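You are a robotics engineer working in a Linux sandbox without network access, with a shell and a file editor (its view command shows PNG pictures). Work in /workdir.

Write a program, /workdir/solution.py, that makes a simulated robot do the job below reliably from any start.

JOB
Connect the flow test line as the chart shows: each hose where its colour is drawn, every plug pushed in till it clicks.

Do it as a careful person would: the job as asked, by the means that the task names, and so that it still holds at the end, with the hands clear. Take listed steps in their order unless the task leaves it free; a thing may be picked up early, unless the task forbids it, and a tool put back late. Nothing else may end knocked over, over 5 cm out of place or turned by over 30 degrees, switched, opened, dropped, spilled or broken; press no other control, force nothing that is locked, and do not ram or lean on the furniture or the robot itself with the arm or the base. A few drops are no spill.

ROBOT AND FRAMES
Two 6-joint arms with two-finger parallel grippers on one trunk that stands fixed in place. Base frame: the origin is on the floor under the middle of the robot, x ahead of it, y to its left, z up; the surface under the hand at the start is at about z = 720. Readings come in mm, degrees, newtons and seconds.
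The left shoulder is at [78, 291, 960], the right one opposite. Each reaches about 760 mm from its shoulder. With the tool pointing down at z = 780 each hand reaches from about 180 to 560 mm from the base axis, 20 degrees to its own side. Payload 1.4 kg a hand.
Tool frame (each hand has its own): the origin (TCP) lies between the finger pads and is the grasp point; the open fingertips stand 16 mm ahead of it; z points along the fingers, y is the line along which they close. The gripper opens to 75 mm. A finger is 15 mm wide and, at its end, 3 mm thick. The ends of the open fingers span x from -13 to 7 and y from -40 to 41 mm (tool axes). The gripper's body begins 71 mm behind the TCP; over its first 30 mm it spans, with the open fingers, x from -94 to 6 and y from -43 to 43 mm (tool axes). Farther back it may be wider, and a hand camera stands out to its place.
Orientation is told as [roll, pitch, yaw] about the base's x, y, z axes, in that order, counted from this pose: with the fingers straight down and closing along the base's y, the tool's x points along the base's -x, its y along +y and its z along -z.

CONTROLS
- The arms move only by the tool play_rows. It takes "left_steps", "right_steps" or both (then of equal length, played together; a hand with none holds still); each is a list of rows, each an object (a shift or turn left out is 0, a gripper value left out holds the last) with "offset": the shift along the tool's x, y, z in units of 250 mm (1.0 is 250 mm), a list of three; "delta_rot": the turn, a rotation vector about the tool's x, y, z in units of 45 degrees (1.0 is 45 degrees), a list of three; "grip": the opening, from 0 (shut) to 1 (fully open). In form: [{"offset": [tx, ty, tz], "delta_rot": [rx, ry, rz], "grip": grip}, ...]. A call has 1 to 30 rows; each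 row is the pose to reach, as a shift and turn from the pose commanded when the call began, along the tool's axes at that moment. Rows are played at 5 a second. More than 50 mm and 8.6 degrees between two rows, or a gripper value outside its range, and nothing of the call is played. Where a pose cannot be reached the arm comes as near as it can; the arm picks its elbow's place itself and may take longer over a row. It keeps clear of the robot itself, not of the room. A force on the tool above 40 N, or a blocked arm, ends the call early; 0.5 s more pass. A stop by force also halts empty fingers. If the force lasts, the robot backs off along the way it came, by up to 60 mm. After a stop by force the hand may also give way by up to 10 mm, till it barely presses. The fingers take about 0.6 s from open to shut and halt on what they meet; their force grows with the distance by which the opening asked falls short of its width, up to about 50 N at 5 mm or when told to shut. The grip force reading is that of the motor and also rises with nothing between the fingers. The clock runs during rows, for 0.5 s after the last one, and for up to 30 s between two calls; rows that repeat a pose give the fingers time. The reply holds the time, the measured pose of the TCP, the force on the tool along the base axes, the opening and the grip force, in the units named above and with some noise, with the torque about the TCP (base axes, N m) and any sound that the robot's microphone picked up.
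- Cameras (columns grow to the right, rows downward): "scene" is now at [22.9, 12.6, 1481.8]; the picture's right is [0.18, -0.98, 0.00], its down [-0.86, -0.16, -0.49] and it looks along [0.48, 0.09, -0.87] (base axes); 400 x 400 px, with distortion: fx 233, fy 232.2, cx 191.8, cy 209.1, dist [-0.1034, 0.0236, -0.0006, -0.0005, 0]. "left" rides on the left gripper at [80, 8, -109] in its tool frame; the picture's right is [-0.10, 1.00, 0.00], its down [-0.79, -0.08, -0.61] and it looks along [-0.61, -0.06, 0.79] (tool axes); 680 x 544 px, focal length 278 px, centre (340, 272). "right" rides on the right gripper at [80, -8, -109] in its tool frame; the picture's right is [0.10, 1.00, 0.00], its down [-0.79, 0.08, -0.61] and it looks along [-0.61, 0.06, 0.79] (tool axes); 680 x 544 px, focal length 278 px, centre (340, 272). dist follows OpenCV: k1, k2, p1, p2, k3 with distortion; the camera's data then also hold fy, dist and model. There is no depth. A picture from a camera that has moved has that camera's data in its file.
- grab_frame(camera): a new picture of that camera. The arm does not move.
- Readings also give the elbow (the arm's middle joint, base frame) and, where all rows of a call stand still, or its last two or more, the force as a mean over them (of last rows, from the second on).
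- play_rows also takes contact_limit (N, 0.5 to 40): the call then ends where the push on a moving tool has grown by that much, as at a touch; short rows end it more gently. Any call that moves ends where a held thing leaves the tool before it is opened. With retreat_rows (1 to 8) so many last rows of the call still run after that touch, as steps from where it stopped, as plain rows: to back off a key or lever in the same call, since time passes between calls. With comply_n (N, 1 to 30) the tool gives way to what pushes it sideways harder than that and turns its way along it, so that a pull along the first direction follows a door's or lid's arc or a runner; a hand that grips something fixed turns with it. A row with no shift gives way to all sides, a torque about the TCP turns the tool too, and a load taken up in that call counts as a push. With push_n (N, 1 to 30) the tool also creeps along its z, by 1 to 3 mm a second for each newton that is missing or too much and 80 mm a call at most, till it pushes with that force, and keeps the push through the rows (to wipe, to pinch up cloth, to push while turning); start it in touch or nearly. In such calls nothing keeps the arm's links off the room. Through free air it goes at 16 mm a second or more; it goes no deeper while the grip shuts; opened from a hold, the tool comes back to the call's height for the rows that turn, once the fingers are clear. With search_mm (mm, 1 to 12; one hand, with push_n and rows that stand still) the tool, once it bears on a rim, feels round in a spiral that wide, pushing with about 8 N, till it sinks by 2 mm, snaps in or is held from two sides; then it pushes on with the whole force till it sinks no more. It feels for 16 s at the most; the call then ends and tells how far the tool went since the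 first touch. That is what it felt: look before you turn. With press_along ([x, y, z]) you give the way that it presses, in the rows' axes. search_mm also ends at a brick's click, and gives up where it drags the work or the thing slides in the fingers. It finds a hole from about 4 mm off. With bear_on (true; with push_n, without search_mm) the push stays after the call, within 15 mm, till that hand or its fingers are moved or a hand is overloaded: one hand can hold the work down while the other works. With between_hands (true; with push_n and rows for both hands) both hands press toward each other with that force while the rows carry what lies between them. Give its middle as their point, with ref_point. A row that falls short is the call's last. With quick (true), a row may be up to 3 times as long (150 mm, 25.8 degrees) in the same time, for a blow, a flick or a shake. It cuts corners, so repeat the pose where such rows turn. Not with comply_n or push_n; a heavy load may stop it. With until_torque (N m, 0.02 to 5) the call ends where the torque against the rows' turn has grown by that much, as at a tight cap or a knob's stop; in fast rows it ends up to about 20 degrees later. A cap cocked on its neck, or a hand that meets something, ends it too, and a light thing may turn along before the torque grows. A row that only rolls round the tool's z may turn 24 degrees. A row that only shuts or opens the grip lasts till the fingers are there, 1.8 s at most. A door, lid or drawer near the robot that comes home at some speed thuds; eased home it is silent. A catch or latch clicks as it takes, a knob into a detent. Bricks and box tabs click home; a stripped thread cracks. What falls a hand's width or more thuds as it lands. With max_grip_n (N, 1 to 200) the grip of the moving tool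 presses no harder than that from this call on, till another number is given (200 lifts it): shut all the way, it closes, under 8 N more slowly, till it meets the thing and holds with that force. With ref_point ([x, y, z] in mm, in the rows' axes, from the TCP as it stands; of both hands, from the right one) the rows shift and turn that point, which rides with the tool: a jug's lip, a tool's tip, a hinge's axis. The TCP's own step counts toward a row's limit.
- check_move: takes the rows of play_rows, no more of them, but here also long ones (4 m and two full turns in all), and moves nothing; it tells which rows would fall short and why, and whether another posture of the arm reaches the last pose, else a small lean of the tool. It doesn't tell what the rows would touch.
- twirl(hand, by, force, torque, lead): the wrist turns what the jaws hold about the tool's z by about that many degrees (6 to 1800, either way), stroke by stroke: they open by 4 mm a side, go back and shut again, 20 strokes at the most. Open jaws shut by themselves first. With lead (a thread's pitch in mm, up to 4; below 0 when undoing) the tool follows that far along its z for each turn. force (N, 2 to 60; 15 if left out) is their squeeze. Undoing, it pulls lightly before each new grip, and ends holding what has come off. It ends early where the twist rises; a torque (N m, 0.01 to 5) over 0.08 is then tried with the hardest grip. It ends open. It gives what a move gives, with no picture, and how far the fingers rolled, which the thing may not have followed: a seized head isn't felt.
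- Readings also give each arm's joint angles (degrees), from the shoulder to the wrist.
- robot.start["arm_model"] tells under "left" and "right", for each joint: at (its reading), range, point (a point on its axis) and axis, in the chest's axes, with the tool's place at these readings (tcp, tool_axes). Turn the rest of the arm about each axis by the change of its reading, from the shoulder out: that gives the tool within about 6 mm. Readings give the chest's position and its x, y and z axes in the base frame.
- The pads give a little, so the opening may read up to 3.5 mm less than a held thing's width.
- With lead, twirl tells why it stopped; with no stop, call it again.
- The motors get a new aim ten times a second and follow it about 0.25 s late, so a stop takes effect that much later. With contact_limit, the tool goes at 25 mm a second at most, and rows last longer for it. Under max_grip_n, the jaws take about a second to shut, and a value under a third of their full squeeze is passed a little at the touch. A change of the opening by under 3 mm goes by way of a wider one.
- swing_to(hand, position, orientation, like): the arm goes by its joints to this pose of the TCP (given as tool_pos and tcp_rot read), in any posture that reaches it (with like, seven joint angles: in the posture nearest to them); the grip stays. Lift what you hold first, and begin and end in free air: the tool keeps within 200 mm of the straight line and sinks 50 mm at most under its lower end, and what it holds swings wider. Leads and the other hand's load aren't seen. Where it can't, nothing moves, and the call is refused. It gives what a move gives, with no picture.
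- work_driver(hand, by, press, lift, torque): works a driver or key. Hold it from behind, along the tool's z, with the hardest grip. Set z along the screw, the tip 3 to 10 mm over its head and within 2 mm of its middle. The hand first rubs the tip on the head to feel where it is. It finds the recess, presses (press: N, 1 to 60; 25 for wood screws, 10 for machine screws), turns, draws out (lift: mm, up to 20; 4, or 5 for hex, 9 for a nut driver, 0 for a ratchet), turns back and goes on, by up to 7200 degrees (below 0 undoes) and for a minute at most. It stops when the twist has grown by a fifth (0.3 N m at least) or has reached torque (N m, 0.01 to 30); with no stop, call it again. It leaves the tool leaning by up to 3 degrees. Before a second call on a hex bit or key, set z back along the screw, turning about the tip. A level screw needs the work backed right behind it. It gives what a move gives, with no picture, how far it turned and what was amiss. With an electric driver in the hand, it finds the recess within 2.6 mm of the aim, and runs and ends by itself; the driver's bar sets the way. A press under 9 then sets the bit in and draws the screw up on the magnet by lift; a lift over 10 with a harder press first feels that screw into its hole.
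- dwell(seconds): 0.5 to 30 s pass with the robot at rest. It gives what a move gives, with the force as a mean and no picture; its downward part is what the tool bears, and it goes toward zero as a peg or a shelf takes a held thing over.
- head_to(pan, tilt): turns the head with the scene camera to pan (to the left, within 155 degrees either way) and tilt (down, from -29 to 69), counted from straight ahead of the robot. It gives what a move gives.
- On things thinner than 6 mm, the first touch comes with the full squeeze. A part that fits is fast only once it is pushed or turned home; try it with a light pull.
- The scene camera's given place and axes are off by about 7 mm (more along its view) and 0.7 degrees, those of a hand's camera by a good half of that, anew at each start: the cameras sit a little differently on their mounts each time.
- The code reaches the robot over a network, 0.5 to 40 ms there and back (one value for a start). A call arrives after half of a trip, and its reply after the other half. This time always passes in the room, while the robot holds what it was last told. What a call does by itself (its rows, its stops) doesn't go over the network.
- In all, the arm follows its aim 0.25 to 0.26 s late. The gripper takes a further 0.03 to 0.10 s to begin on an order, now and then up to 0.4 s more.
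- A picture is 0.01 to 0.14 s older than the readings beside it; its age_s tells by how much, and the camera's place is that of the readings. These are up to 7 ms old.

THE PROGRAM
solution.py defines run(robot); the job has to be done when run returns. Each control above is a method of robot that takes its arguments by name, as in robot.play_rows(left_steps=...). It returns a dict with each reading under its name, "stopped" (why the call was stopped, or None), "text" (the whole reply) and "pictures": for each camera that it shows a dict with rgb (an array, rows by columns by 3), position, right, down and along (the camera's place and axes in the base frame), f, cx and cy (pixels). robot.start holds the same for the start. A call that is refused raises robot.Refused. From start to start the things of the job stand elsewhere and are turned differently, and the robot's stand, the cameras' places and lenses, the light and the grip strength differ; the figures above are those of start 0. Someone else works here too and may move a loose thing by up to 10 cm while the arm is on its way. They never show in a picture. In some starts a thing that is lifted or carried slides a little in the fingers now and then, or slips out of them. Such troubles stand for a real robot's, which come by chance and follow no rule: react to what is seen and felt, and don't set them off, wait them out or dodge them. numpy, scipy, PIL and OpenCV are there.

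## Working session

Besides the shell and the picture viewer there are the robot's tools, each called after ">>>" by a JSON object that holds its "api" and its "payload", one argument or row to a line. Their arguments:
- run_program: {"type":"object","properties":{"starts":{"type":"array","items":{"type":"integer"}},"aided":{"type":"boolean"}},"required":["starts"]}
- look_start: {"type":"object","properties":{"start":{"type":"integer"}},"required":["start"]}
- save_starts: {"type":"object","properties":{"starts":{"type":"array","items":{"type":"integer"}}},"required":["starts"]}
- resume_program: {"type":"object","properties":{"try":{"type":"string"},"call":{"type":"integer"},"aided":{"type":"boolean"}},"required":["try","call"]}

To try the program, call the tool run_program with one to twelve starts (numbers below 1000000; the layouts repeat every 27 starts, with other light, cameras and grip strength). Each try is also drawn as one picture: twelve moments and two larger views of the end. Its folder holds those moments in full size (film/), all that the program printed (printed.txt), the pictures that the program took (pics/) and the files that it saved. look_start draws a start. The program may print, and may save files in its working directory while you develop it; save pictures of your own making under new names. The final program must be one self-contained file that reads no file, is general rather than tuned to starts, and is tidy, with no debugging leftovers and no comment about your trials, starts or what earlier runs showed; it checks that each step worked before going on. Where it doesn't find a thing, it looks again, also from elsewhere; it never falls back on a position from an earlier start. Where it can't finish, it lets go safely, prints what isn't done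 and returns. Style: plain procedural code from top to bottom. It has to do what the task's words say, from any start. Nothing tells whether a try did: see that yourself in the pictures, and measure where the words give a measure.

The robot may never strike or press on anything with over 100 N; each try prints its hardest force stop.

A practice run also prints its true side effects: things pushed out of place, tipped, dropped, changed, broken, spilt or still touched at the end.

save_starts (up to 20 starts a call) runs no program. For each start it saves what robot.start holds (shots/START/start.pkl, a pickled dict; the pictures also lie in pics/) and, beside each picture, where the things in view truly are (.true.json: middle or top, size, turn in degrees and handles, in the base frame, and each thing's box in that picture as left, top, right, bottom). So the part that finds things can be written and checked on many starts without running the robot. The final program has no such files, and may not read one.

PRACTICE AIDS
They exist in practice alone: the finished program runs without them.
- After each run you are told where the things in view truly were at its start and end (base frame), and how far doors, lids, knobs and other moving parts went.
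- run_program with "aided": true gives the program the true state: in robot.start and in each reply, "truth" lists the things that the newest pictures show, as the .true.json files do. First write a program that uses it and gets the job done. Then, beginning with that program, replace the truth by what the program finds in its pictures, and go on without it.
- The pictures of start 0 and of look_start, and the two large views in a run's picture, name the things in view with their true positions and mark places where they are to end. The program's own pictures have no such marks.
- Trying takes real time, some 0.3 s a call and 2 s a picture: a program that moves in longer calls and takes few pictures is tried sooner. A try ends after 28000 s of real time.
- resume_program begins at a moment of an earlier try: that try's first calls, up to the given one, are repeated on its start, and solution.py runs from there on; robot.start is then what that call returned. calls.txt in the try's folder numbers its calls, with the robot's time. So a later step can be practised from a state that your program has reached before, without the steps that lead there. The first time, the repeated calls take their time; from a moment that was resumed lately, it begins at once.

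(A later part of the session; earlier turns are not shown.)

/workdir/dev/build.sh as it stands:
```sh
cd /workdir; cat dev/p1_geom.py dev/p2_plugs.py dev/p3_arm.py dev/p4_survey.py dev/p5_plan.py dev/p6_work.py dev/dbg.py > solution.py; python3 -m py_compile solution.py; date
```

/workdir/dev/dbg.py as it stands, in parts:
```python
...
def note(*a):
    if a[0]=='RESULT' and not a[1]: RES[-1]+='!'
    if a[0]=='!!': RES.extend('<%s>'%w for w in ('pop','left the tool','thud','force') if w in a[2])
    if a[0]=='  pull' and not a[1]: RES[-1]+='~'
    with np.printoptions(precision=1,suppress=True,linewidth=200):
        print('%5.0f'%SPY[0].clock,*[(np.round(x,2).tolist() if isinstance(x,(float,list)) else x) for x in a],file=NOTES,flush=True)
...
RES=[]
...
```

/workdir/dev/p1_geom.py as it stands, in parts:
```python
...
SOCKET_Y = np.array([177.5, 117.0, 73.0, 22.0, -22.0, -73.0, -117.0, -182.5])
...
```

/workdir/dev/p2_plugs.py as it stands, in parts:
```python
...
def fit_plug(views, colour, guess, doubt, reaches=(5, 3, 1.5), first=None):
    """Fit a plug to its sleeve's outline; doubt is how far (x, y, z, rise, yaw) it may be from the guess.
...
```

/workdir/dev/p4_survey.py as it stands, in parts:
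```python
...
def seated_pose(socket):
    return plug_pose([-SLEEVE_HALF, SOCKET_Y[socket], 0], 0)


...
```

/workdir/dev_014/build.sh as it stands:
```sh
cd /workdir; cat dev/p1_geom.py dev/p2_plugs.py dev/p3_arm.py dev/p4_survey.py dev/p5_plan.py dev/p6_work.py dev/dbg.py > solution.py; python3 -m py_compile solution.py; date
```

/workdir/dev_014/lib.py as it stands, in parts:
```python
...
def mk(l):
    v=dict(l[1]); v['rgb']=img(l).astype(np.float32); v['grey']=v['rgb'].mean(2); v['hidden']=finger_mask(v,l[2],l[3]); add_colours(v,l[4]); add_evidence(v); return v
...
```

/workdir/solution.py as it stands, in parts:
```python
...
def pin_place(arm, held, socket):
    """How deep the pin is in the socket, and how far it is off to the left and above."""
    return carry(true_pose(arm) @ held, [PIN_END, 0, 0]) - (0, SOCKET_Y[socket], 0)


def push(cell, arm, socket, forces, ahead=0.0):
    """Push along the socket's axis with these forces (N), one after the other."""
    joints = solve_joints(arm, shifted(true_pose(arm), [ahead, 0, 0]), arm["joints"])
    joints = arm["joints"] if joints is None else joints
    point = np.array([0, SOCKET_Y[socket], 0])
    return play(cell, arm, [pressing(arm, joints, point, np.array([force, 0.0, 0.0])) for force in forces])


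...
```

```bash
cd /workdir && cat runs/021_*/printed.txt; cat dev/ends.py; python3 dev/ends.py 021; ls runs/021_start5403/pics | wc -l; ls runs/021_start5403/pics | tail -6; ls runs/021_start5403/film; grep -v -E 'play_rows$|grab_frame$' runs/021_start5403/calls.txt | head
```

```text
import sys,glob,cv2,numpy as np
ims=[]
for d in [d for a in sys.argv[1:] for d in sorted(glob.glob('/workdir/runs/%s*'%a))]:
    f=sorted(glob.glob(d+'/pics/*.png'),key=lambda p:int(p.split('/')[-1].split('_')[0]))[-3]
    im=cv2.imread(f)[::-1,::-1][230:,90:590].astype(np.float32); im=np.clip(im*(175/np.percentile(im,80)),0,255).astype(np.uint8).copy()
    cv2.putText(im,d.split('start')[-1],(4,im.shape[0]-8),0,.7,(255,0,255),2); ims.append(im)
while len(ims)%3: ims.append(ims[0]*0)
cv2.imwrite('/workdir/pics/m.png',np.vstack([np.hstack(ims[k:k+3]) for k in range(0,len(ims),3)]))
218
514_right.json
514_right.png
516_right.json
516_right.png
518_left.json
518_left.png
00_0s.png
01_27s.png
02_54s.png
03_93s.png
04_116s.png
05_145s.png
06_182s.png
07_228s.png
08_289s.png
09_401s.png
10_498s.png
11_613s.png
1 0.8 s swing_to
2 1.4 s swing_to
287 363.7 s swing_to
369 475.4 s swing_to
```

View /workdir/runs/021_start5403/film.png

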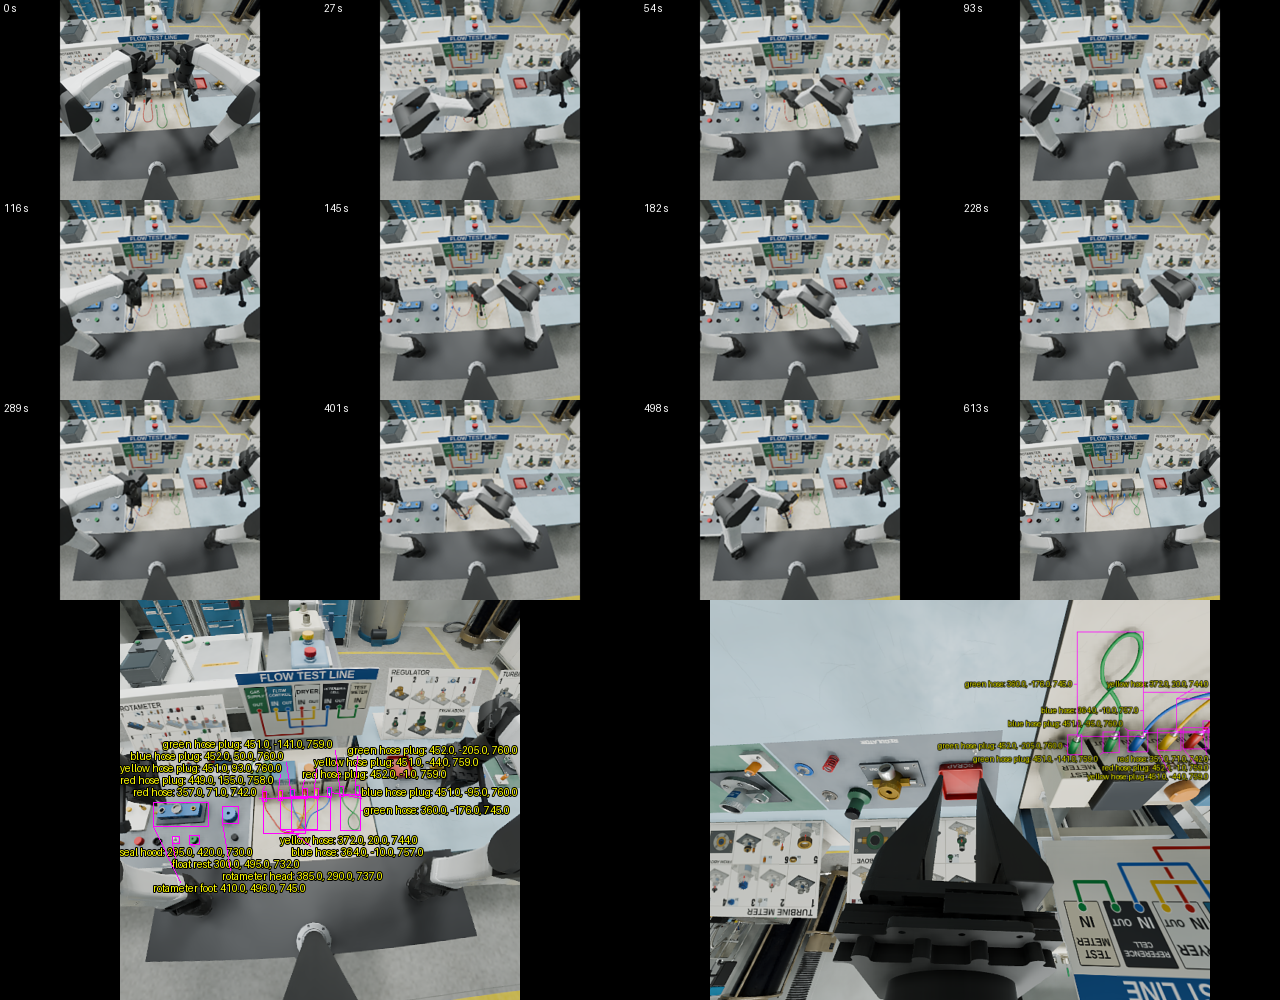

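```bash
cd /workdir && grep -n 'SEATED_X\|PIN_END =\|SLEEVE_HALF =' dev/p2_plugs.py; cat runs/021_start5403/pics/518_left.json | head -c 600; cat > dev/crop0.py <<'E'
import sys,glob,json,cv2,numpy as np
d=sys.argv[1]; P=np.array(eval(sys.argv[2]),float); ims=[]
for f in sorted(glob.glob('runs/%s/pics/*_left.json'%d),key=lambda p:int(p.split('/')[-1].split('_')[0])):
    j=json.load(open(f)); r=P-j['position']; z=r@j['along']
    if j['position'][2]<960 or z<50: continue
    u=j['cx']+j['f']*(r@j['right'])/z; v=j['cy']+j['f']*(r@j['down'])/z
    im=cv2.getRectSubPix(cv2.imread(f[:-4]+'png'),(110,90),(u,v))[::-1,::-1]
    im=cv2.resize(im,None,fx=2.4,fy=2.4,interpolation=cv2.INTER_CUBIC); cv2.putText(im,f.split('/')[-1][:3],(4,20),0,.6,(255,0,255),2); ims.append(im)
while len(ims)%5: ims.append(ims[0]*0)
cv2.imwrite('pics/c.png',np.vstack([np.hstack(ims[k:k+5]) for k in range(0,len(ims),5)]))
E
python3 dev/crop0.py 021_start5403 '(449,140,758)'
```

```text
8:SLEEVE_HALF = 12.7
9:PIN_END = 23.0
13:SEATED_X = -15.5  # a latched plug's middle is nearer to the instrument than this
{"position": [180.5, 92.5, 996.9], "right": [0.0786, 0.996, -0.0424], "down": [0.5768, -0.0108, 0.8168], "along": [0.8131, -0.0888, -0.5754], "f": 278.5, "cx": 340.0, "cy": 272.0, "age_s": 0.037}
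```

View /workdir/pics/c.png

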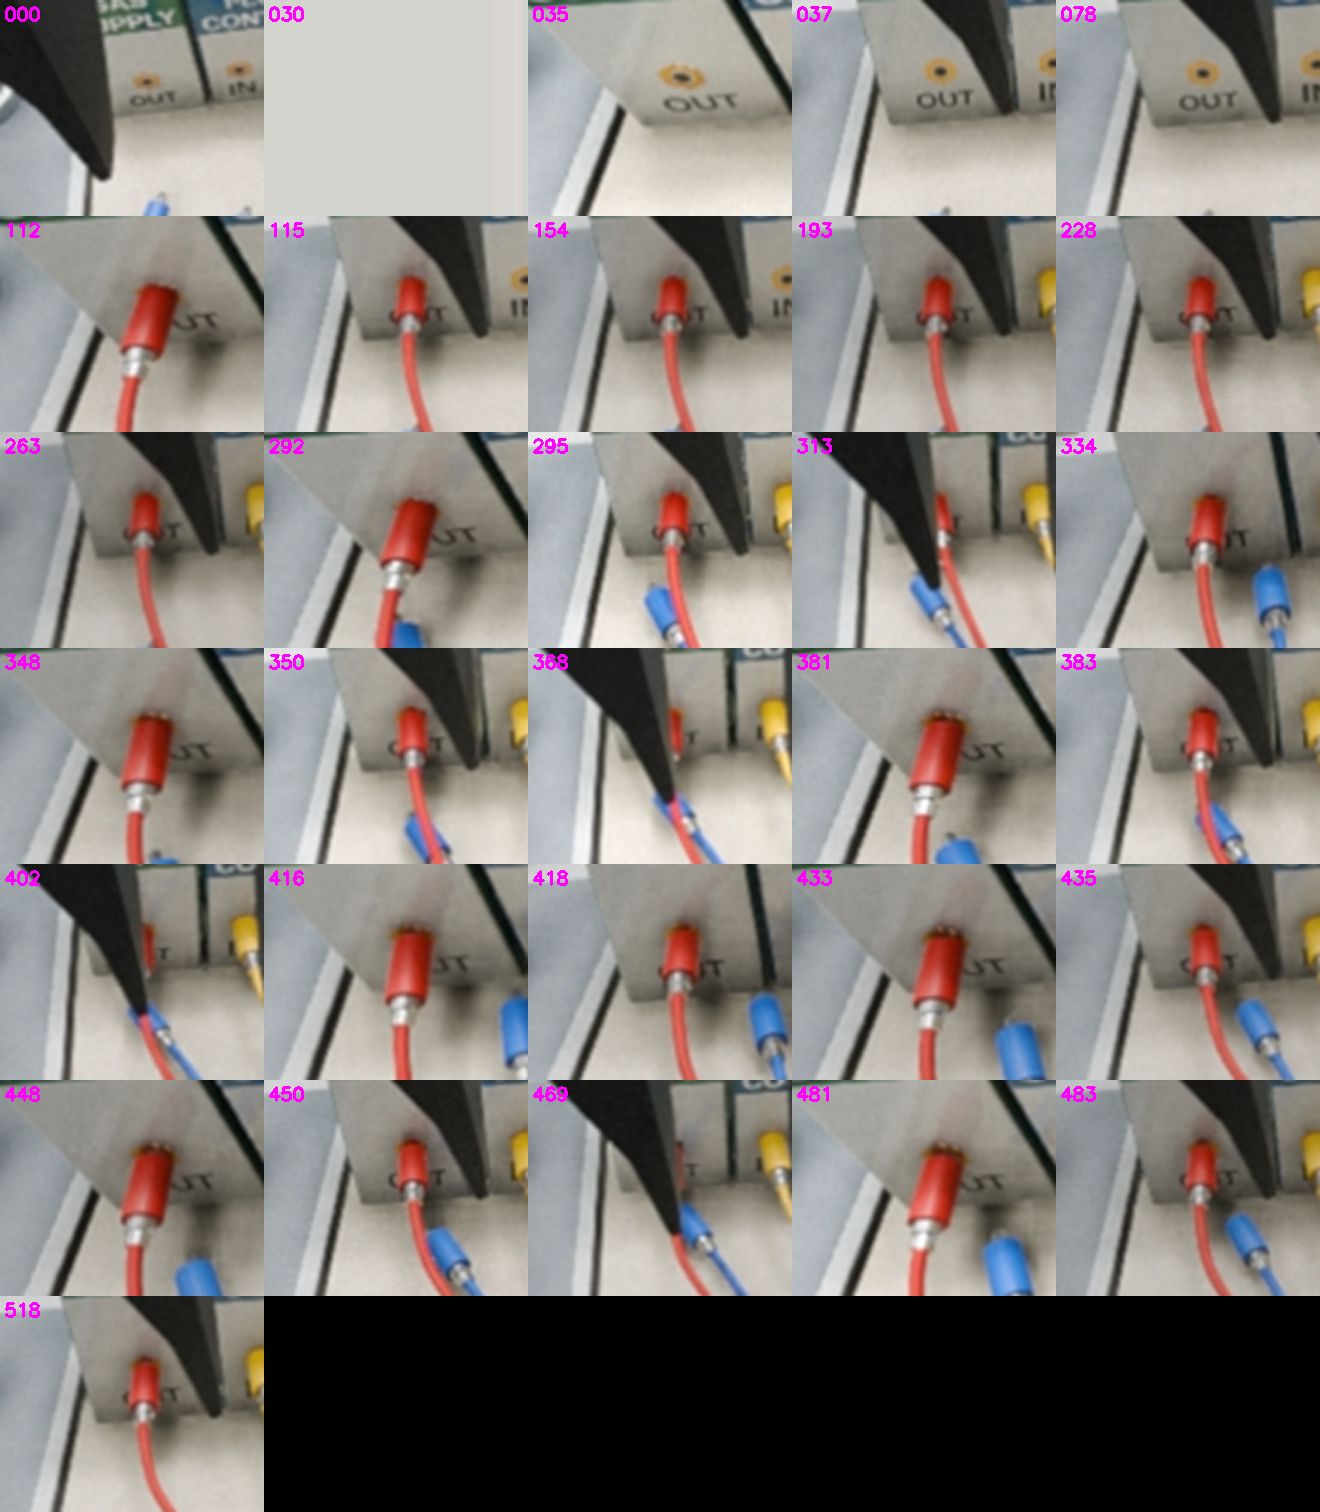

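View /workdir/pics/m.png

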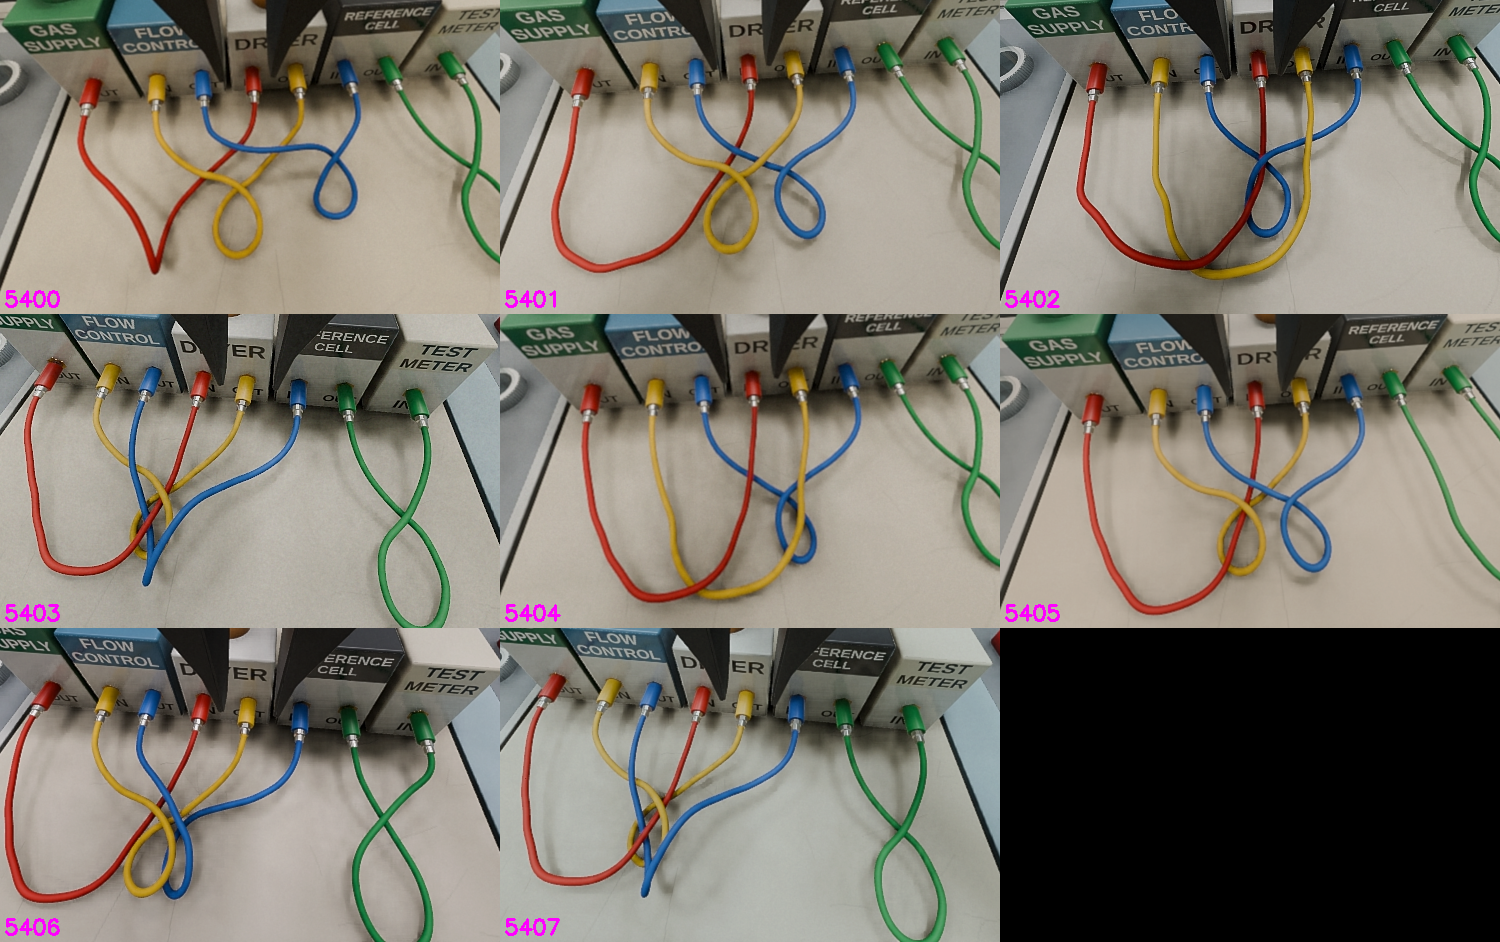

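```bash
cd /workdir && sed -n 1,20p dev/p2_plugs.py; grep -n 'def ' dev/p2_plugs.py; sed -n '/^def fit_plug/,/^def find_plugs/p' dev/p2_plugs.py; grep -c 'pop' runs/0{09,10,11,12,13,14,15,17,18,20}_*/notes.txt 2>/dev/null | grep -v ':0'
```

```text
# ---------------------------------------------------------------- plugs and hoses

# A plug's own frame lies in the middle of its coloured sleeve, with x toward the pin.
COLOURS = ("red", "yellow", "green", "blue")
SLEEVE_RADIUS = 7.2
SLEEVE_HALF = 12.7
PIN_END = 23.0
NUT_END = -23.0
PLUG_BALLS = ((-18, 5), (-7, 7.5), (0, 7.5), (7, 7.5), (19, 3.5))  # x and radius
LYING_Z = TABLE_Z + 7.5
SEATED_X = -15.5  # a latched plug's middle is nearer to the instrument than this
HOSE_RADIUS = 3.0

# A finger's outline in the tool's x and z, with its thickness there; the first point is its lowest corner.
FINGER = np.array([(6.5, 15.5, 3), (-3.5, 15.5, 3), (7, -4, 8), (-24, -7, 8), (9, -61, 30), (-44, -28, 18)])


def add_colours(view, balance):
20:def add_colours(view, balance):
36:def finger_mask(view, mount, gap):
48:def plug_pose(middle, yaw, rise=0.0):
52:def heading(plug):
56:def sleeve_outline(view, colour, plug):
79:def sleeve_edges(view, colour, plug, reach):
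100:def fit_plug(views, colour, guess, doubt, reaches=(5, 3, 1.5), first=None):
104:    def moved(change):
107:    def misses(change):
123:def pixel_rays(view, rows, columns):
129:def add_evidence(view):
144:def spots_behind(view, mask, heights):
151:def trace_hose(views, colour):
173:def along_hose(hose, plug):
187:def plug_likeness(views, colour, middles, axes):
200:def sleeve_spots(views, colour):
218:def settle_plug(views, colour, guess):
230:def find_plugs(views, colour, hose, seated):
261:def in_line(views, plug, other):
271:def read_chart(view):
def fit_plug(views, colour, guess, doubt, reaches=(5, 3, 1.5), first=None):
    """Fit a plug to its sleeve's outline; doubt is how far (x, y, z, rise, yaw) it may be from the guess.

    Returns the pose and, for each view, the share of the outline that was found on it."""
    def moved(change):
        return guess @ frame(turn([0, change[3], change[4]]), change[:3])

    def misses(change):
        plug = moved(change)
        return [np.sum((project(view, carry(plug, points)) - pixels) * normals, axis=1)
                for view, (points, pixels, normals, _) in zip(views, edges)]

    change = np.zeros(5)
    if first is not None:
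        local = np.linalg.inv(guess) @ first
        change = np.append(local[:3, 3], turn_vector(local[:3, :3])[1:])
    for reach in reaches:
        edges = [sleeve_edges(view, colour, moved(change), reach) for view in views]
        change = robust_fit(lambda change: np.concatenate(misses(change)), change, doubt, 0.4 * reach)
    shares = [np.sum(np.abs(miss) < 0.9) / max(edge[3], 20) for miss, edge in zip(misses(change), edges)]
    return moved(change), shares


def pixel_rays(view, rows, columns):
    flat = (np.stack([columns, rows], -1) - np.float32(view["centre"])) / np.float32(view["f"])
    axes = np.float32(view["camera"][:3, :3])
    return flat @ axes[:, :2].T + axes[:, 2]


def add_evidence(view):
    """Give a view a map for each colour: 1 on its hose, -1 on bare ground, 0 where nothing can be told."""
    rays, eye = pixel_rays(view, *np.indices(view["grey"].shape, np.int16)), np.float32(view["camera"][:3, 3])
    _, y, z = np.moveaxis(eye - rays * eye[0] / np.maximum(rays[..., :1], 1e-3), 2, 0)
    seen = (z < 34) & (view["hidden"] == 0)
    brass = np.any([np.hypot(y - socket, z) < 10.5 for socket in SOCKET_Y], axis=0)
    view["evidence"], view["covered"] = {}, {}
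    for colour, mask in view["mask"].items():
        others = np.any([view["mask"][other] for other in COLOURS if other != colour], axis=0)
        others = ndimage.binary_dilation(others, iterations=2)
        bare = ~others & ~ndimage.binary_closing(mask, iterations=2)
        view["evidence"][colour] = seen * ((mask & ~(brass & (colour == "yellow"))).astype(np.float32) - bare)
        view["covered"][colour] = np.uint8(others | (view["hidden"] > 0)) * 255


def spots_behind(view, mask, heights):
    """For each pixel of the mask the points of its ray at these heights, and which lie over the bench."""
    rays, eye = pixel_rays(view, *np.nonzero(mask))[:30000], view["camera"][:3, 3]
    spots = eye + rays[:, None] * ((heights - eye[2]) / np.minimum(rays[:, 2:], -0.05))[..., None]
    return spots, (spots[..., 0] < -2) & (np.abs(spots[..., 1]) < 330)


def trace_hose(views, colour):
    """Points along the middle of a hose, where the views agree; of several such along a ray, the lowest."""
    heights = np.arange(TABLE_Z + 3, 75, 1.5)
    blurred = [cv2.GaussianBlur(view["evidence"][colour], (0, 0), 1.2) for view in views]
    traces = []
    for view in views:
        width = cv2.distanceTransform(np.uint8(view["evidence"][colour] > 0), cv2.DIST_L2, 5)
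        middle = (width > 0) & (width < 12) & (width > ndimage.maximum_filter(width, 3) - 0.5)
        if middle.any():
            spots, over_bench = spots_behind(view, middle, heights)
            match = sum(sample(image, project(other, spots))
                        for other, image in zip(views, blurred) if other is not view)
            peaks = (match == ndimage.maximum_filter1d(match, 3, axis=1)) & (match > 0.3)
            peaks[:, 0] |= np.abs(match[:, 0]) < 0.05
            rank = (np.minimum(match, len(views) - 1.6) + 1 - 0.002 * heights) * (peaks & over_bench)
            traces.append(spots[np.arange(len(spots)), rank.argmax(1)][rank.max(1) > 0])
    points = np.concatenate(traces + [np.zeros((0, 3))])
    seen_by = sum(cKDTree(trace).query(points)[0] < 5 for trace in traces)
    points = points[(seen_by > 1) | (points[:, 2] < LYING_Z)]
    return points[cKDTree(points).query(points, 6)[0][:, -1] < 6]


def along_hose(hose, plug):
    """Poses on the traced hose behind a plug, about 10 mm apart, with x pointing back toward the plug."""
    point, way, poses = carry(plug, [NUT_END, 0, 0]), -plug[:3, 0], []
    while len(poses) < 32:
        ahead, aside = (hose - point) @ way, np.linalg.norm(np.cross(hose - point, way), axis=1)
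        misfit = np.where((ahead > 6) & (ahead < 32) & (aside < 3 + 0.4 * ahead), aside + 0.4 * abs(ahead - 10), 99)
        if np.min(misfit, initial=99) == 99:
            break
        step = hose[np.linalg.norm(hose - hose[misfit.argmin()], axis=1) < 4].mean(0) - point
        point, way = point + step, (step + 3 * way) / np.linalg.norm(step + 3 * way)
        poses.append(plug_pose(point, np.degrees(np.arctan2(-way[1], -way[0]))))
    return poses


def plug_likeness(views, colour, middles, axes):
    """How well a plug at each middle, turned in each way, explains the views; 1 is the best."""
    probes = [(x, y, 0, 0.4 / 15) for x in (-10, -5, 0, 5, 10) for y in (-4.5, 0, 4.5)]
    probes += [(x, y, 0, -0.15 / 4) for x in (-7, 7) for y in (-10.5, 10.5)]
    probes += [(20, y, 4, -0.1 / 3) for y in (-4, 0, 4)] + [(-18, y, 4, -0.15 / 3) for y in (-3, 0, 3)]
    probes += [(x, 0, 0, 0.14 / 3) for x in (-27, -31, -35)] + [(-27, y, 0, -0.03) for y in (-7, 7)]
    probes = np.array(probes)
    points = middles[:, None] + (probes[:, :3] @ np.swapaxes(axes, 1, 2)).reshape(-1, 3)
    seen = sum(sample(view["evidence"][colour], project(view, points)) for view in views)
    seen /= np.maximum(sum(1 - sample(view["hidden"], project(view, middles[:, None]), 1) for view in views), 2)
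    return seen.reshape(len(middles), len(axes), -1) @ probes[:, 3]


def sleeve_spots(views, colour):
    """Points that lie well inside a patch of this colour in two views, or on the table and in one."""
    heights = np.arange(LYING_Z, 45, 3.0)
    cores, found = [], [np.zeros((0, 3))]
    for view in views:
        drop = np.maximum(-pixel_rays(view, *np.indices(view["grey"].shape, np.int16))[..., 2], 0.1)
        width = cv2.distanceTransform(np.uint8(view["evidence"][colour] >= 0), cv2.DIST_L2, 5)
        thick = (width - 0.5) * (view["camera"][2, 3] - LYING_Z) / drop / view["f"] > 3.8
        cores.append(np.where(thick, view["evidence"][colour], -1))
    for view, core in zip(views, cores):
        spots, over_bench = spots_behind(view, core > 0, heights)
        if len(spots):
            match = sum(sample(image, project(other, spots)) for other, image in zip(views, cores))
            found.append(spots[over_bench & (match > np.where(heights > LYING_Z, 1.3, 0.7))])
    spots = np.concatenate(found)
    return spots[np.unique(np.round(spots / 2.5), axis=0, return_index=True)[1]]


def settle_plug(views, colour, guess):
    """Fit a plug near a guess; where the outline does not fit well, try again turned this way and that."""
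    fits = [fit_plug(views, colour, guess, np.array([5, 5, 1.5, 8, 15.0]), (4, 2.5, 2))]
    for _ in range(2):
        plug, shares = max(fits, key=lambda fit: sum(fit[1]))
        if np.mean(sorted(shares)[-2:]) < 0.88:
            for angles in ((0, 0), (22, 0), (-22, 0), (0, 22), (0, -22)):
                turned = plug @ plug_pose([0, 0, 0], *angles)
                fits.append(fit_plug(views, colour, turned, np.array([4, 4, 3, 12, 12.0]), (4, 2)))
    return max(fits, key=lambda fit: sum(fit[1]))


def find_plugs(views, colour, hose, seated):
runs/012_start0/notes.txt:2
runs/012_start19/notes.txt:2
```

```bash
cd /workdir && cat > dev/seat.py <<'E'
exec(open('/workdir/dev/lib.py').read())
import re
for r in sys.argv[1:]:
  for f in sorted(glob.glob('runs/%s_*/log.pkl'%r)):
    L=pickle.load(open(f,'rb')); LOG=L[0]
    if not LOG or not LOG[0][5]: continue
    g=[t for t in sum([l[5] for l in LOG],[]) if t['name']=='guard sleeve'][0]['centre']; o=np.array([g[0]-31,g[1]-302.5,760])
    pops=[];k=0
    for l in open(f[:-7]+'notes.txt'):
        m=re.search(r' pic (\d+)',l)
        if m: k=int(m.group(1))
        if 'pop' in l: pops.append(k)
    hist={s:[] for s in range(8)}
    for k,l in enumerate(LOG):
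        for t in l[5]:
            if 'hose plug' in t['name']:
                p=t['centre']-o; s=np.argmin(abs(SOCKET_Y-p[1]))
                if p[0]>-24 and abs(p[2])<7 and abs(p[1]-SOCKET_Y[s])<6 and (not hist[s] or abs(hist[s][-1][1]-p[0])>0.3): hist[s].append((k,round(float(p[0]),1)))
    odd={s:h for s,h in hist.items() if h and min(x for _,x in h)<-13.5}
    if odd or pops: print(f[5:-8],'pops after pic',pops,odd)
E
python3 dev/seat.py 010 011 012 013 014 015 017 018 020
```

```text
Traceback (most recent call last):
  File "/workdir/dev/seat.py", line 6, in <module>
    if not LOG or not LOG[0][5]: continue
                      ~~~~~~^^^
IndexError: string index out of range
```

```bash
cd /workdir && sed -i 's/if not LOG or not LOG\[0\]\[5\]: continue/if not isinstance(L,tuple) or not LOG[0][5]: continue/' dev/seat.py && python3 dev/seat.py 010 011 012 013 014 015 017 018 020; grep -h -B3 -A6 pop runs/012_start0/notes.txt runs/012_start19/notes.txt | cut -c1-200
```

```text
012_start0 pops after pic [42, 72] {1: [(20, -12.0), (43, -14.0)]}
012_start19 pops after pic [46, 61] {0: [(15, -12.0), (38, -14.0), (52, -12.0)], 4: [(35, -13.0), (44, -16.0), (73, -12.0)], 7: [(25, -12.0), (33, -13.0), (79, -14.0)]}
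013_start20 pops after pic [] {4: [(35, -12.0), (51, -14.0)], 5: [(17, -14.0)]}
014_start29 pops after pic [] {3: [(35, -13.0), (59, -14.0)]}
014_start33 pops after pic [] {5: [(68, -22.0), (69, -12.0)]}
014_start38 pops after pic [] {0: [(17, -12.0), (43, -13.0), (47, -14.0)]}
014_start44 pops after pic [] {4: [(23, -12.0), (39, -14.0)], 7: [(41, -14.0)]}
014_start48 pops after pic [] {3: [(11, -12.0), (55, -13.0), (59, -14.0)]}
014_start52 pops after pic [] {5: [(31, -13.0), (49, -14.0)]}
015_start41 pops after pic [] {4: [(35, -12.0), (55, -14.0)]}
017_start45 pops after pic [] {6: [(31, -15.0)]}
018_start38 pops after pic [] {0: [(17, -12.0), (41, -14.0)]}
020_start205 pops after pic [] {0: [(59, -14.0)]}
020_start78 pops after pic [] {7: [(114, -22.0), (125, -13.0)]}
  309 down [-1.2  0.6 -0.1  0.3  0.1 -0.1]
  311 down [-2.   0.6 -1.3  0.4  0.6 -0.1]
  312 gap 13.6
  316 !! play_rows heard: pop
  320 RESULT True
  325 pic 43 look_over left (29, 29, 0.06) [ 0.2 -0.  -0.5]
  325 pic 44 look_over right (36, 36, 0.09) [ 0.1  0.3 -0.2]
  325 SCENE 8 call 258 seated (1, 3, 4, 5, 6, 7) r(-64,139,-26;-130,24)
  329 JOB left red->(-65,165;-80) (49, 0, 150, 2.5) cost 8.6 gap 34 entry 0,0 h 38 [-64.7 139.6 -26.7]
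  331 pic 45 pick_up left (20, 20, 0.05) [0.3 0.5 0.6]
--
  562 down [-0.2 -0.4  0.3 -0.1 -0.2  0.2]
  563 gap 13.3
  565 !! follow failed <genexpr> [ 0.4 -3.3  0.9  1.1  1.6 -0.1]
  567 !! play_rows heard: pop
  570 RESULT False
  575 pic 73 look_over left (32, 32, 0.07) [0.5 0.6 0.6]
  575 pic 74 look_over right (31, 31, 0.06) [ 0.2 -0.4  0.2]
  575 SCENE 18 call 423 seated (0, 1, 3, 5, 6, 7) 
  578 pic 75 look_over left (31, 30, 0.07) [-0.3 -0.6 -0.2]
  578 pic 76 look_over right (29, 29, 0.07) [-0.6  0.6 -0.7]
--
  313 hover change [-1.3  0.7  0.4 -0.3  0.9 -1.1]
  313 hover [0.71] 0.026475694
  316 down [ -0.8   0.3 -12.2   0.4   0.7   0. ]
  317 !! play_rows heard: pop
  318 down [-0.9 -0.3  3.3 -0.1  0.3  0.2]
  320 gap 13.5
  326 RESULT True
  331 pic 47 look_over left (33, 33, 0.1) [ 1.  -0.2 -0.7]
  331 pic 48 look_over right (31, 31, 0.08) [-0.5  0.4  0.8]
  331 SCENE 10 call 259 seated (2, 3, 4, 6, 7) r(-67,150,-31;39,-2) y(-28,-56,-32;-44,0) b(-40,130,-31;8,0)
--
  421 down [ 4.  -5.9 -0.1 -0.6 -0.7 -0.9]
  423 down [-0.1 -4.4 -4.3 -0.9  0.2 -0.4]
  424 gap 3.8
  425 !! play_rows heard: pop
  426 !! follow failed <genexpr> [ 0.7 -3.1  0.1  3.8  1.3 -0.3]
  431 RESULT False
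  436 pic 62 look_over right (32, 32, 0.07) [-0.1  0.   0.3]
  436 pic 63 look_over left (30, 30, 0.09) [-1.7 -0.3  0.2]
  436 SCENE 14 call 344 seated (0, 2, 3, 5, 6, 7) y(-32,-28,-31;-42,0)
  439 JOB right yellow->(-95,-90;0) (49, 0, 30, 2.5) cost 8.8 gap 34 entry 0,0 h 35 [-32.2 -28.  -31.4]
```

```bash
cd /workdir && cat > dev/seat2.py <<'E'
exec(open('/workdir/dev/lib.py').read())
from multiprocessing import Pool
DOUBTS=[(4,1,1,3,4.),(4,1,.3,1.5,4.),(4,1,.01,.01,4.)]
def one(f):
    LOG=pickle.load(open(f,'rb'))[0]; out=[]
    g=[t for t in sum([l[5] for l in LOG],[]) if t['name']=='guard sleeve'][0]['centre']; o=np.array([g[0]-31,g[1]-302.5,760])
    ks=[k for k,l in enumerate(LOG) if l[0]=='look_down']
    for k in ks[-1:]:
        views=[mk(l) for l in LOG[k:k+3] if l[1]['placed']]
        T={tuple(t['centre']):t for l in LOG[k:k+3] for t in l[5] if 'hose plug' in t['name']}
        for t in T.values():
            p=t['centre']-o; s=np.argmin(abs(SOCKET_Y-p[1]))
            if p[0]>-24 and abs(p[2])<7 and abs(p[1]-SOCKET_Y[s])<6:
                fits=[fit_plug(views,t['name'].split()[0],seated_pose(s),np.array(d)) for d in DOUBTS]
                out.append((s,p[0],p[2],t.get('tilt',90)-90,*[F[0][0,3] for F in fits],fits[0][0][2,3],max(fits[0][1])))
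    return out
fs=[f for r in sys.argv[1:] for f in sorted(glob.glob('runs/%s_*/log.pkl'%r))]
with Pool(3) as p: A=np.array(sum(p.map(one,fs,1),[]))
np.save('dev/seat2.npy',A); np.set_printoptions(precision=2)
for x in np.unique(A[:,1]):
    B=A[A[:,1]==x]; print(x,len(B),'z,tilt',B[:,2:4].mean(0),'fit mean',B[:,4:7].mean(0),'sd',B[:,4:7].std(0),'min',B[:,4:7].min(0),'max',B[:,4:7].max(0))
for s in range(8):
    B=A[A[:,0]==s]; print(s,(B[:,4:7]-B[:,1:2]).mean(0),(B[:,4:7]-B[:,1:2]).std(0))
print(A[A[:,1]<-13.5])
E
time python3 dev/seat2.py 013 014 015 017 018 020
```

```text
-15.0 1 z,tilt [-1.  4.] fit mean [-14.32 -14.38 -14.18] sd [0. 0. 0.] min [-14.32 -14.38 -14.18] max [-14.32 -14.38 -14.18]
-14.0 2 z,tilt [-0.5  2. ] fit mean [-13.84 -13.93 -14.16] sd [0.06 0.18 0.38] min [-13.9  -14.11 -14.54] max [-13.78 -13.75 -13.78]
-13.0 62 z,tilt [-0.56  1.71] fit mean [-13.53 -13.46 -13.36] sd [0.59 0.58 0.66] min [-14.8  -14.78 -14.78] max [-12.52 -12.48 -12.09]
-12.0 89 z,tilt [-0.08  0.54] fit mean [-13.19 -13.03 -12.82] sd [0.46 0.43 0.48] min [-14.23 -13.92 -13.84] max [-12.42 -12.26 -11.91]
0 [-0.37 -0.48 -0.65] [0.47 0.44 0.42]
1 [-0.65 -0.53 -0.35] [0.53 0.5  0.51]
2 [-1.38 -1.33 -1.29] [0.38 0.31 0.32]
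3 [-0.99 -0.87 -0.71] [0.36 0.37 0.38]
4 [-1.07 -0.84 -0.41] [0.44 0.42 0.41]
5 [-1.6  -1.41 -1.28] [0.44 0.37 0.35]
6 [-0.66 -0.46 -0.18] [0.66 0.61 0.61]
7 [-0.46 -0.33 -0.09] [0.45 0.42 0.4 ]
[[  6.   -15.    -1.     4.   -14.32 -14.38 -14.18   0.23   0.97]
 [  0.   -14.    -1.     4.   -13.9  -14.11 -14.54  -1.17   0.98]
 [  0.   -14.     0.     0.   -13.78 -13.75 -13.78   0.06   0.86]]
real	0m6.647s
user	0m10.162s
sys	0m1.905s
```

```bash
cd /workdir && cat > dev/pulltest.py <<'E'

_push_home=push_home
class Done(Exception): pass
def where(cell,arm,socket):
    tr=cell['robot'].grab_frame(camera=arm['hand'])['truth']
    g=[t for t in sum([l[5] for l in LOG],[]) if t['name']=='guard sleeve'][0]['centre']; o=np.array([g[0]-31,g[1]-302.5+SOCKET_Y[socket],760])
    t=min([t for t in tr if 'hose plug' in t['name']],key=lambda t:np.linalg.norm(t['centre']-o))
    return t['centre'][0]-o[0],t
def push_home(cell,arm,held,socket):
    ok=_push_home(cell,arm,held,socket)
    if not ok: return ok
    x,t=where(cell,arm,socket); note('T',t); line=['s%d:%d'%(socket,x)]
    for pull in np.arange(6,30,1.5):
        cell['popped']=cell['clicked']=False
        push(cell,arm,socket,[*np.linspace(-2,-pull,6),-pull,*np.linspace(-pull,0,4)]); x1=where(cell,arm,socket)[0]; p=cell['popped']; d1=pin_place(arm,held,socket)[0]
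        if x1<-22: line.append('%g:%d%s'%(pull,x1,'P'*p)); break
        push(cell,arm,socket,[*np.linspace(4,25,8),25,*np.arange(25,6,-4),4,2,0],1); x2=where(cell,arm,socket)[0]; d2=pin_place(arm,held,socket)[0]
        line.append('%g:%d%s>%d%s(%.1f)'%(pull,x1,'P'*p,x2,'S'*cell['clicked'],d2-d1))
    print(' '.join(line)); cell['popped']=True
    if len(RES)>=2: raise Done
    return x1>=-22
_run2=run
def run(robot):
    try: _run2(robot)
    except Done: pass
E
bash dev/build.sh; cat dev/pulltest.py >> solution.py
```

```text
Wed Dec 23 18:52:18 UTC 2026
```

>>> {"api": "run_program", "payload": {
  "starts": [35,45,202],
  "aided": true
}}

```text
start 35: the program ran to its end; ended at 133 s after 96 calls; force stops 0; side effects: line red hose b is still touched; picture: runs/022_start35/film.png
truly, at the start (base frame, mm): red hose middle [314.0, 108.0, 724.0]; red hose plug middle [405.0, 157.0, 727.0], turned -78.0 degrees; red hose plug middle [417.0, 102.0, 727.0], turned -78.0 degrees; yellow hose middle [311.0, -77.0, 724.0]; yellow hose plug middle [411.0, -49.0, 727.0], turned -90.0 degrees; yellow hose plug middle [411.0, -105.0, 727.0], turned -90.0 degrees; blue hose middle [321.0, 258.0, 724.0]; blue hose plug middle [425.0, 265.0, 727.0], turned -102.0 degrees; blue hose plug middle [414.0, 210.0, 727.0], turned -102.0 degrees; green hose middle [366.0, -1.0, 724.0]; green hose plug middle [458.0, 48.0, 727.0], turned -78.0 degrees; green hose plug middle [470.0, -7.0, 727.0], turned -77.0 degrees; valve knob middle [345.0, 365.0, 730.0], turned -90.0 degrees; rotameter head middle [435.0, 390.0, 737.0], turned -90.0 degrees; guard sleeve middle [545.0, 380.0, 785.0], turned -90.0 degrees; seal hood middle [345.0, 520.0, 730.0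], turned -90.0 degrees
truly, at the end (base frame, mm): red hose middle [380.0, 124.0, 728.0]; red hose plug middle [465.0, 189.0, 728.0], turned -73.0 degrees; red hose plug middle [489.0, 96.0, 751.0], turned -91.0 degrees; yellow hose middle [311.0, -77.0, 724.0]; yellow hose plug middle [411.0, -49.0, 727.0], turned -90.0 degrees; yellow hose plug middle [411.0, -105.0, 727.0], turned -90.0 degrees; blue hose middle [321.0, 258.0, 724.0]; blue hose plug middle [414.0, 210.0, 727.0], turned -102.0 degrees; green hose middle [366.0, -1.0, 724.0]; green hose plug middle [458.0, 48.0, 727.0], turned -78.0 degrees; green hose plug middle [470.0, -7.0, 727.0], turned -77.0 degrees; poppet middle [525.0, -285.0, 731.0], turned -90.0 degrees; range spring middle [535.0, -605.0, 740.0], turned -90.0 degrees; scrap tray middle [620.0, -320.0, 732.0], turned -90.0 degrees
s3:-12 6:-12>-12(0.1) 7.5:-12>-12(0.2) 9:-12>-12(0.0) 10.5:-12>-12(0.2) 12:-12>-12(0.3) 13.5:-13>-12(0.5) 15:-13>-12(0.6) 16.5:-13>-12(0.9) 18:-21P>-16(3.4) 19.5:-25
r3 <pop>

start 45: the program ran to its end; ended at 129 s after 93 calls; force stops 0; side effects: line green hose b is still touched; picture: runs/022_start45/film.png
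truly, at the start (base frame, mm): red hose middle [268.0, 149.0, 724.0]; red hose plug middle [372.0, 152.0, 727.0], turned -104.0 degrees; red hose plug middle [359.0, 98.0, 727.0], turned -104.0 degrees; yellow hose middle [234.0, -107.0, 724.0]; yellow hose plug middle [331.0, -69.0, 727.0], turned -84.0 degrees; yellow hose plug middle [337.0, -124.0, 727.0], turned -84.0 degrees; blue hose middle [318.0, 239.0, 724.0]; blue hose plug middle [419.0, 263.0, 727.0], turned -92.0 degrees; blue hose plug middle [417.0, 207.0, 727.0], turned -92.0 degrees; green hose middle [312.0, 11.0, 724.0]; green hose plug middle [417.0, 18.0, 727.0], turned -102.0 degrees; green hose plug middle [405.0, -37.0, 727.0], turned -102.0 degrees; valve knob middle [295.0, 365.0, 730.0], turned -90.0 degrees; rotameter head middle [385.0, 390.0, 737.0], turned -90.0 degrees; guard sleeve middle [495.0, 380.0, 785.0], turned -90.0 degrees; poppet middle [475.0, -285.0, 731.0], turned -90.0 degrees
truly, at the end (base frame, mm): red hose middle [268.0, 149.0, 724.0]; red hose plug middle [372.0, 152.0, 727.0], turned -104.0 degrees; red hose plug middle [359.0, 98.0, 727.0], turned -104.0 degrees; yellow hose middle [234.0, -107.0, 724.0]; yellow hose plug middle [331.0, -70.0, 728.0], turned -85.0 degrees; yellow hose plug middle [337.0, -124.0, 727.0], turned -84.0 degrees; blue hose middle [318.0, 239.0, 724.0]; blue hose plug middle [419.0, 263.0, 727.0], turned -92.0 degrees; blue hose plug middle [417.0, 207.0, 727.0], turned -92.0 degrees; green hose middle [327.0, -26.0, 730.0]; green hose plug middle [418.0, 17.0, 728.0], turned -84.0 degrees; green hose plug middle [435.0, -46.0, 747.0], turned -88.0 degrees; poppet middle [475.0, -285.0, 731.0], turned -90.0 degrees; rotameter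 head middle [385.0, 390.0, 737.0], turned -90.0 degrees; valve knob middle [295.0, 365.0, 730.0], turned -90.0 degrees; guard sleeve middle [495.0, 380.0, 785.0], turned -90.0 degrees
s6:-12 6:-12>-12(-0.1) 7.5:-12>-12(0.5) 9:-12>-12(0.3) 10.5:-12>-12(0.1) 12:-12>-12(0.4) 13.5:-13>-12(0.2) 15:-13>-12(0.6) 16.5:-22P>-22(-0.6) 18:-29
g6 <pop>

start 202: the program ran to its end; ended at 133 s after 96 calls; force stops 0; side effects: line red hose b is still touched; picture: runs/022_start202/film.png
truly, at the start (base frame, mm): red hose middle [255.0, 68.0, 724.0]; red hose plug middle [352.0, 105.0, 727.0], turned -85.0 degrees; red hose plug middle [357.0, 49.0, 727.0], turned -85.0 degrees; yellow hose middle [285.0, -146.0, 724.0]; yellow hose plug middle [383.0, -111.0, 727.0], turned -86.0 degrees; yellow hose plug middle [388.0, -167.0, 727.0], turned -86.0 degrees; blue hose middle [264.0, 162.0, 724.0]; blue hose plug middle [354.0, 216.0, 727.0], turned -75.0 degrees; blue hose plug middle [368.0, 162.0, 727.0], turned -75.0 degrees; green hose middle [301.0, -10.0, 724.0]; green hose plug middle [405.0, 1.0, 727.0], turned -100.0 degrees; green hose plug middle [395.0, -54.0, 727.0], turned -99.0 degrees; valve knob middle [295.0, 315.0, 730.0], turned -90.0 degrees; rotameter head middle [385.0, 340.0, 737.0], turned -90.0 degrees; guard sleeve middle [495.0, 330.0, 785.0], turned -90.0 degrees; poppet middle [475.0, -335.0, 731.0], turned -90.0 degrees
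truly, at the end (base frame, mm): red hose middle [325.0, 79.0, 731.0]; red hose plug middle [410.0, 142.0, 728.0], turned -74.0 degrees; red hose plug middle [434.0, 50.0, 750.0], turned -92.0 degrees; yellow hose middle [285.0, -146.0, 724.0]; yellow hose plug middle [383.0, -111.0, 727.0], turned -86.0 degrees; yellow hose plug middle [388.0, -167.0, 727.0], turned -86.0 degrees; blue hose middle [262.0, 167.0, 724.0]; blue hose plug middle [354.0, 216.0, 728.0], turned -76.0 degrees; blue hose plug middle [366.0, 162.0, 728.0], turned -78.0 degrees; green hose middle [301.0, -10.0, 724.0]; green hose plug middle [405.0, 1.0, 727.0], turned -100.0 degrees; green hose plug middle [395.0, -54.0, 727.0], turned -99.0 degrees; valve knob middle [295.0, 315.0, 730.0], turned -90.0 degrees; poppet middle [475.0, -335.0, 731.0], turned -90.0 degrees; scrap tray middle [570.0, -370.0, 732.0], turned -90.0 degrees; range spring middle [485.0, -655.0, 740.0], turned -90.0 degrees
s3:-12 6:-12>-12(0.2) 7.5:-12>-12(0.1) 9:-12>-12(0.1) 10.5:-12>-12(0.2) 12:-12>-12(0.3) 13.5:-13>-12(0.6) 15:-14>-12(1.1) 16.5:-22P>-22(-1.1) 18:-30
r3 <pop>
```

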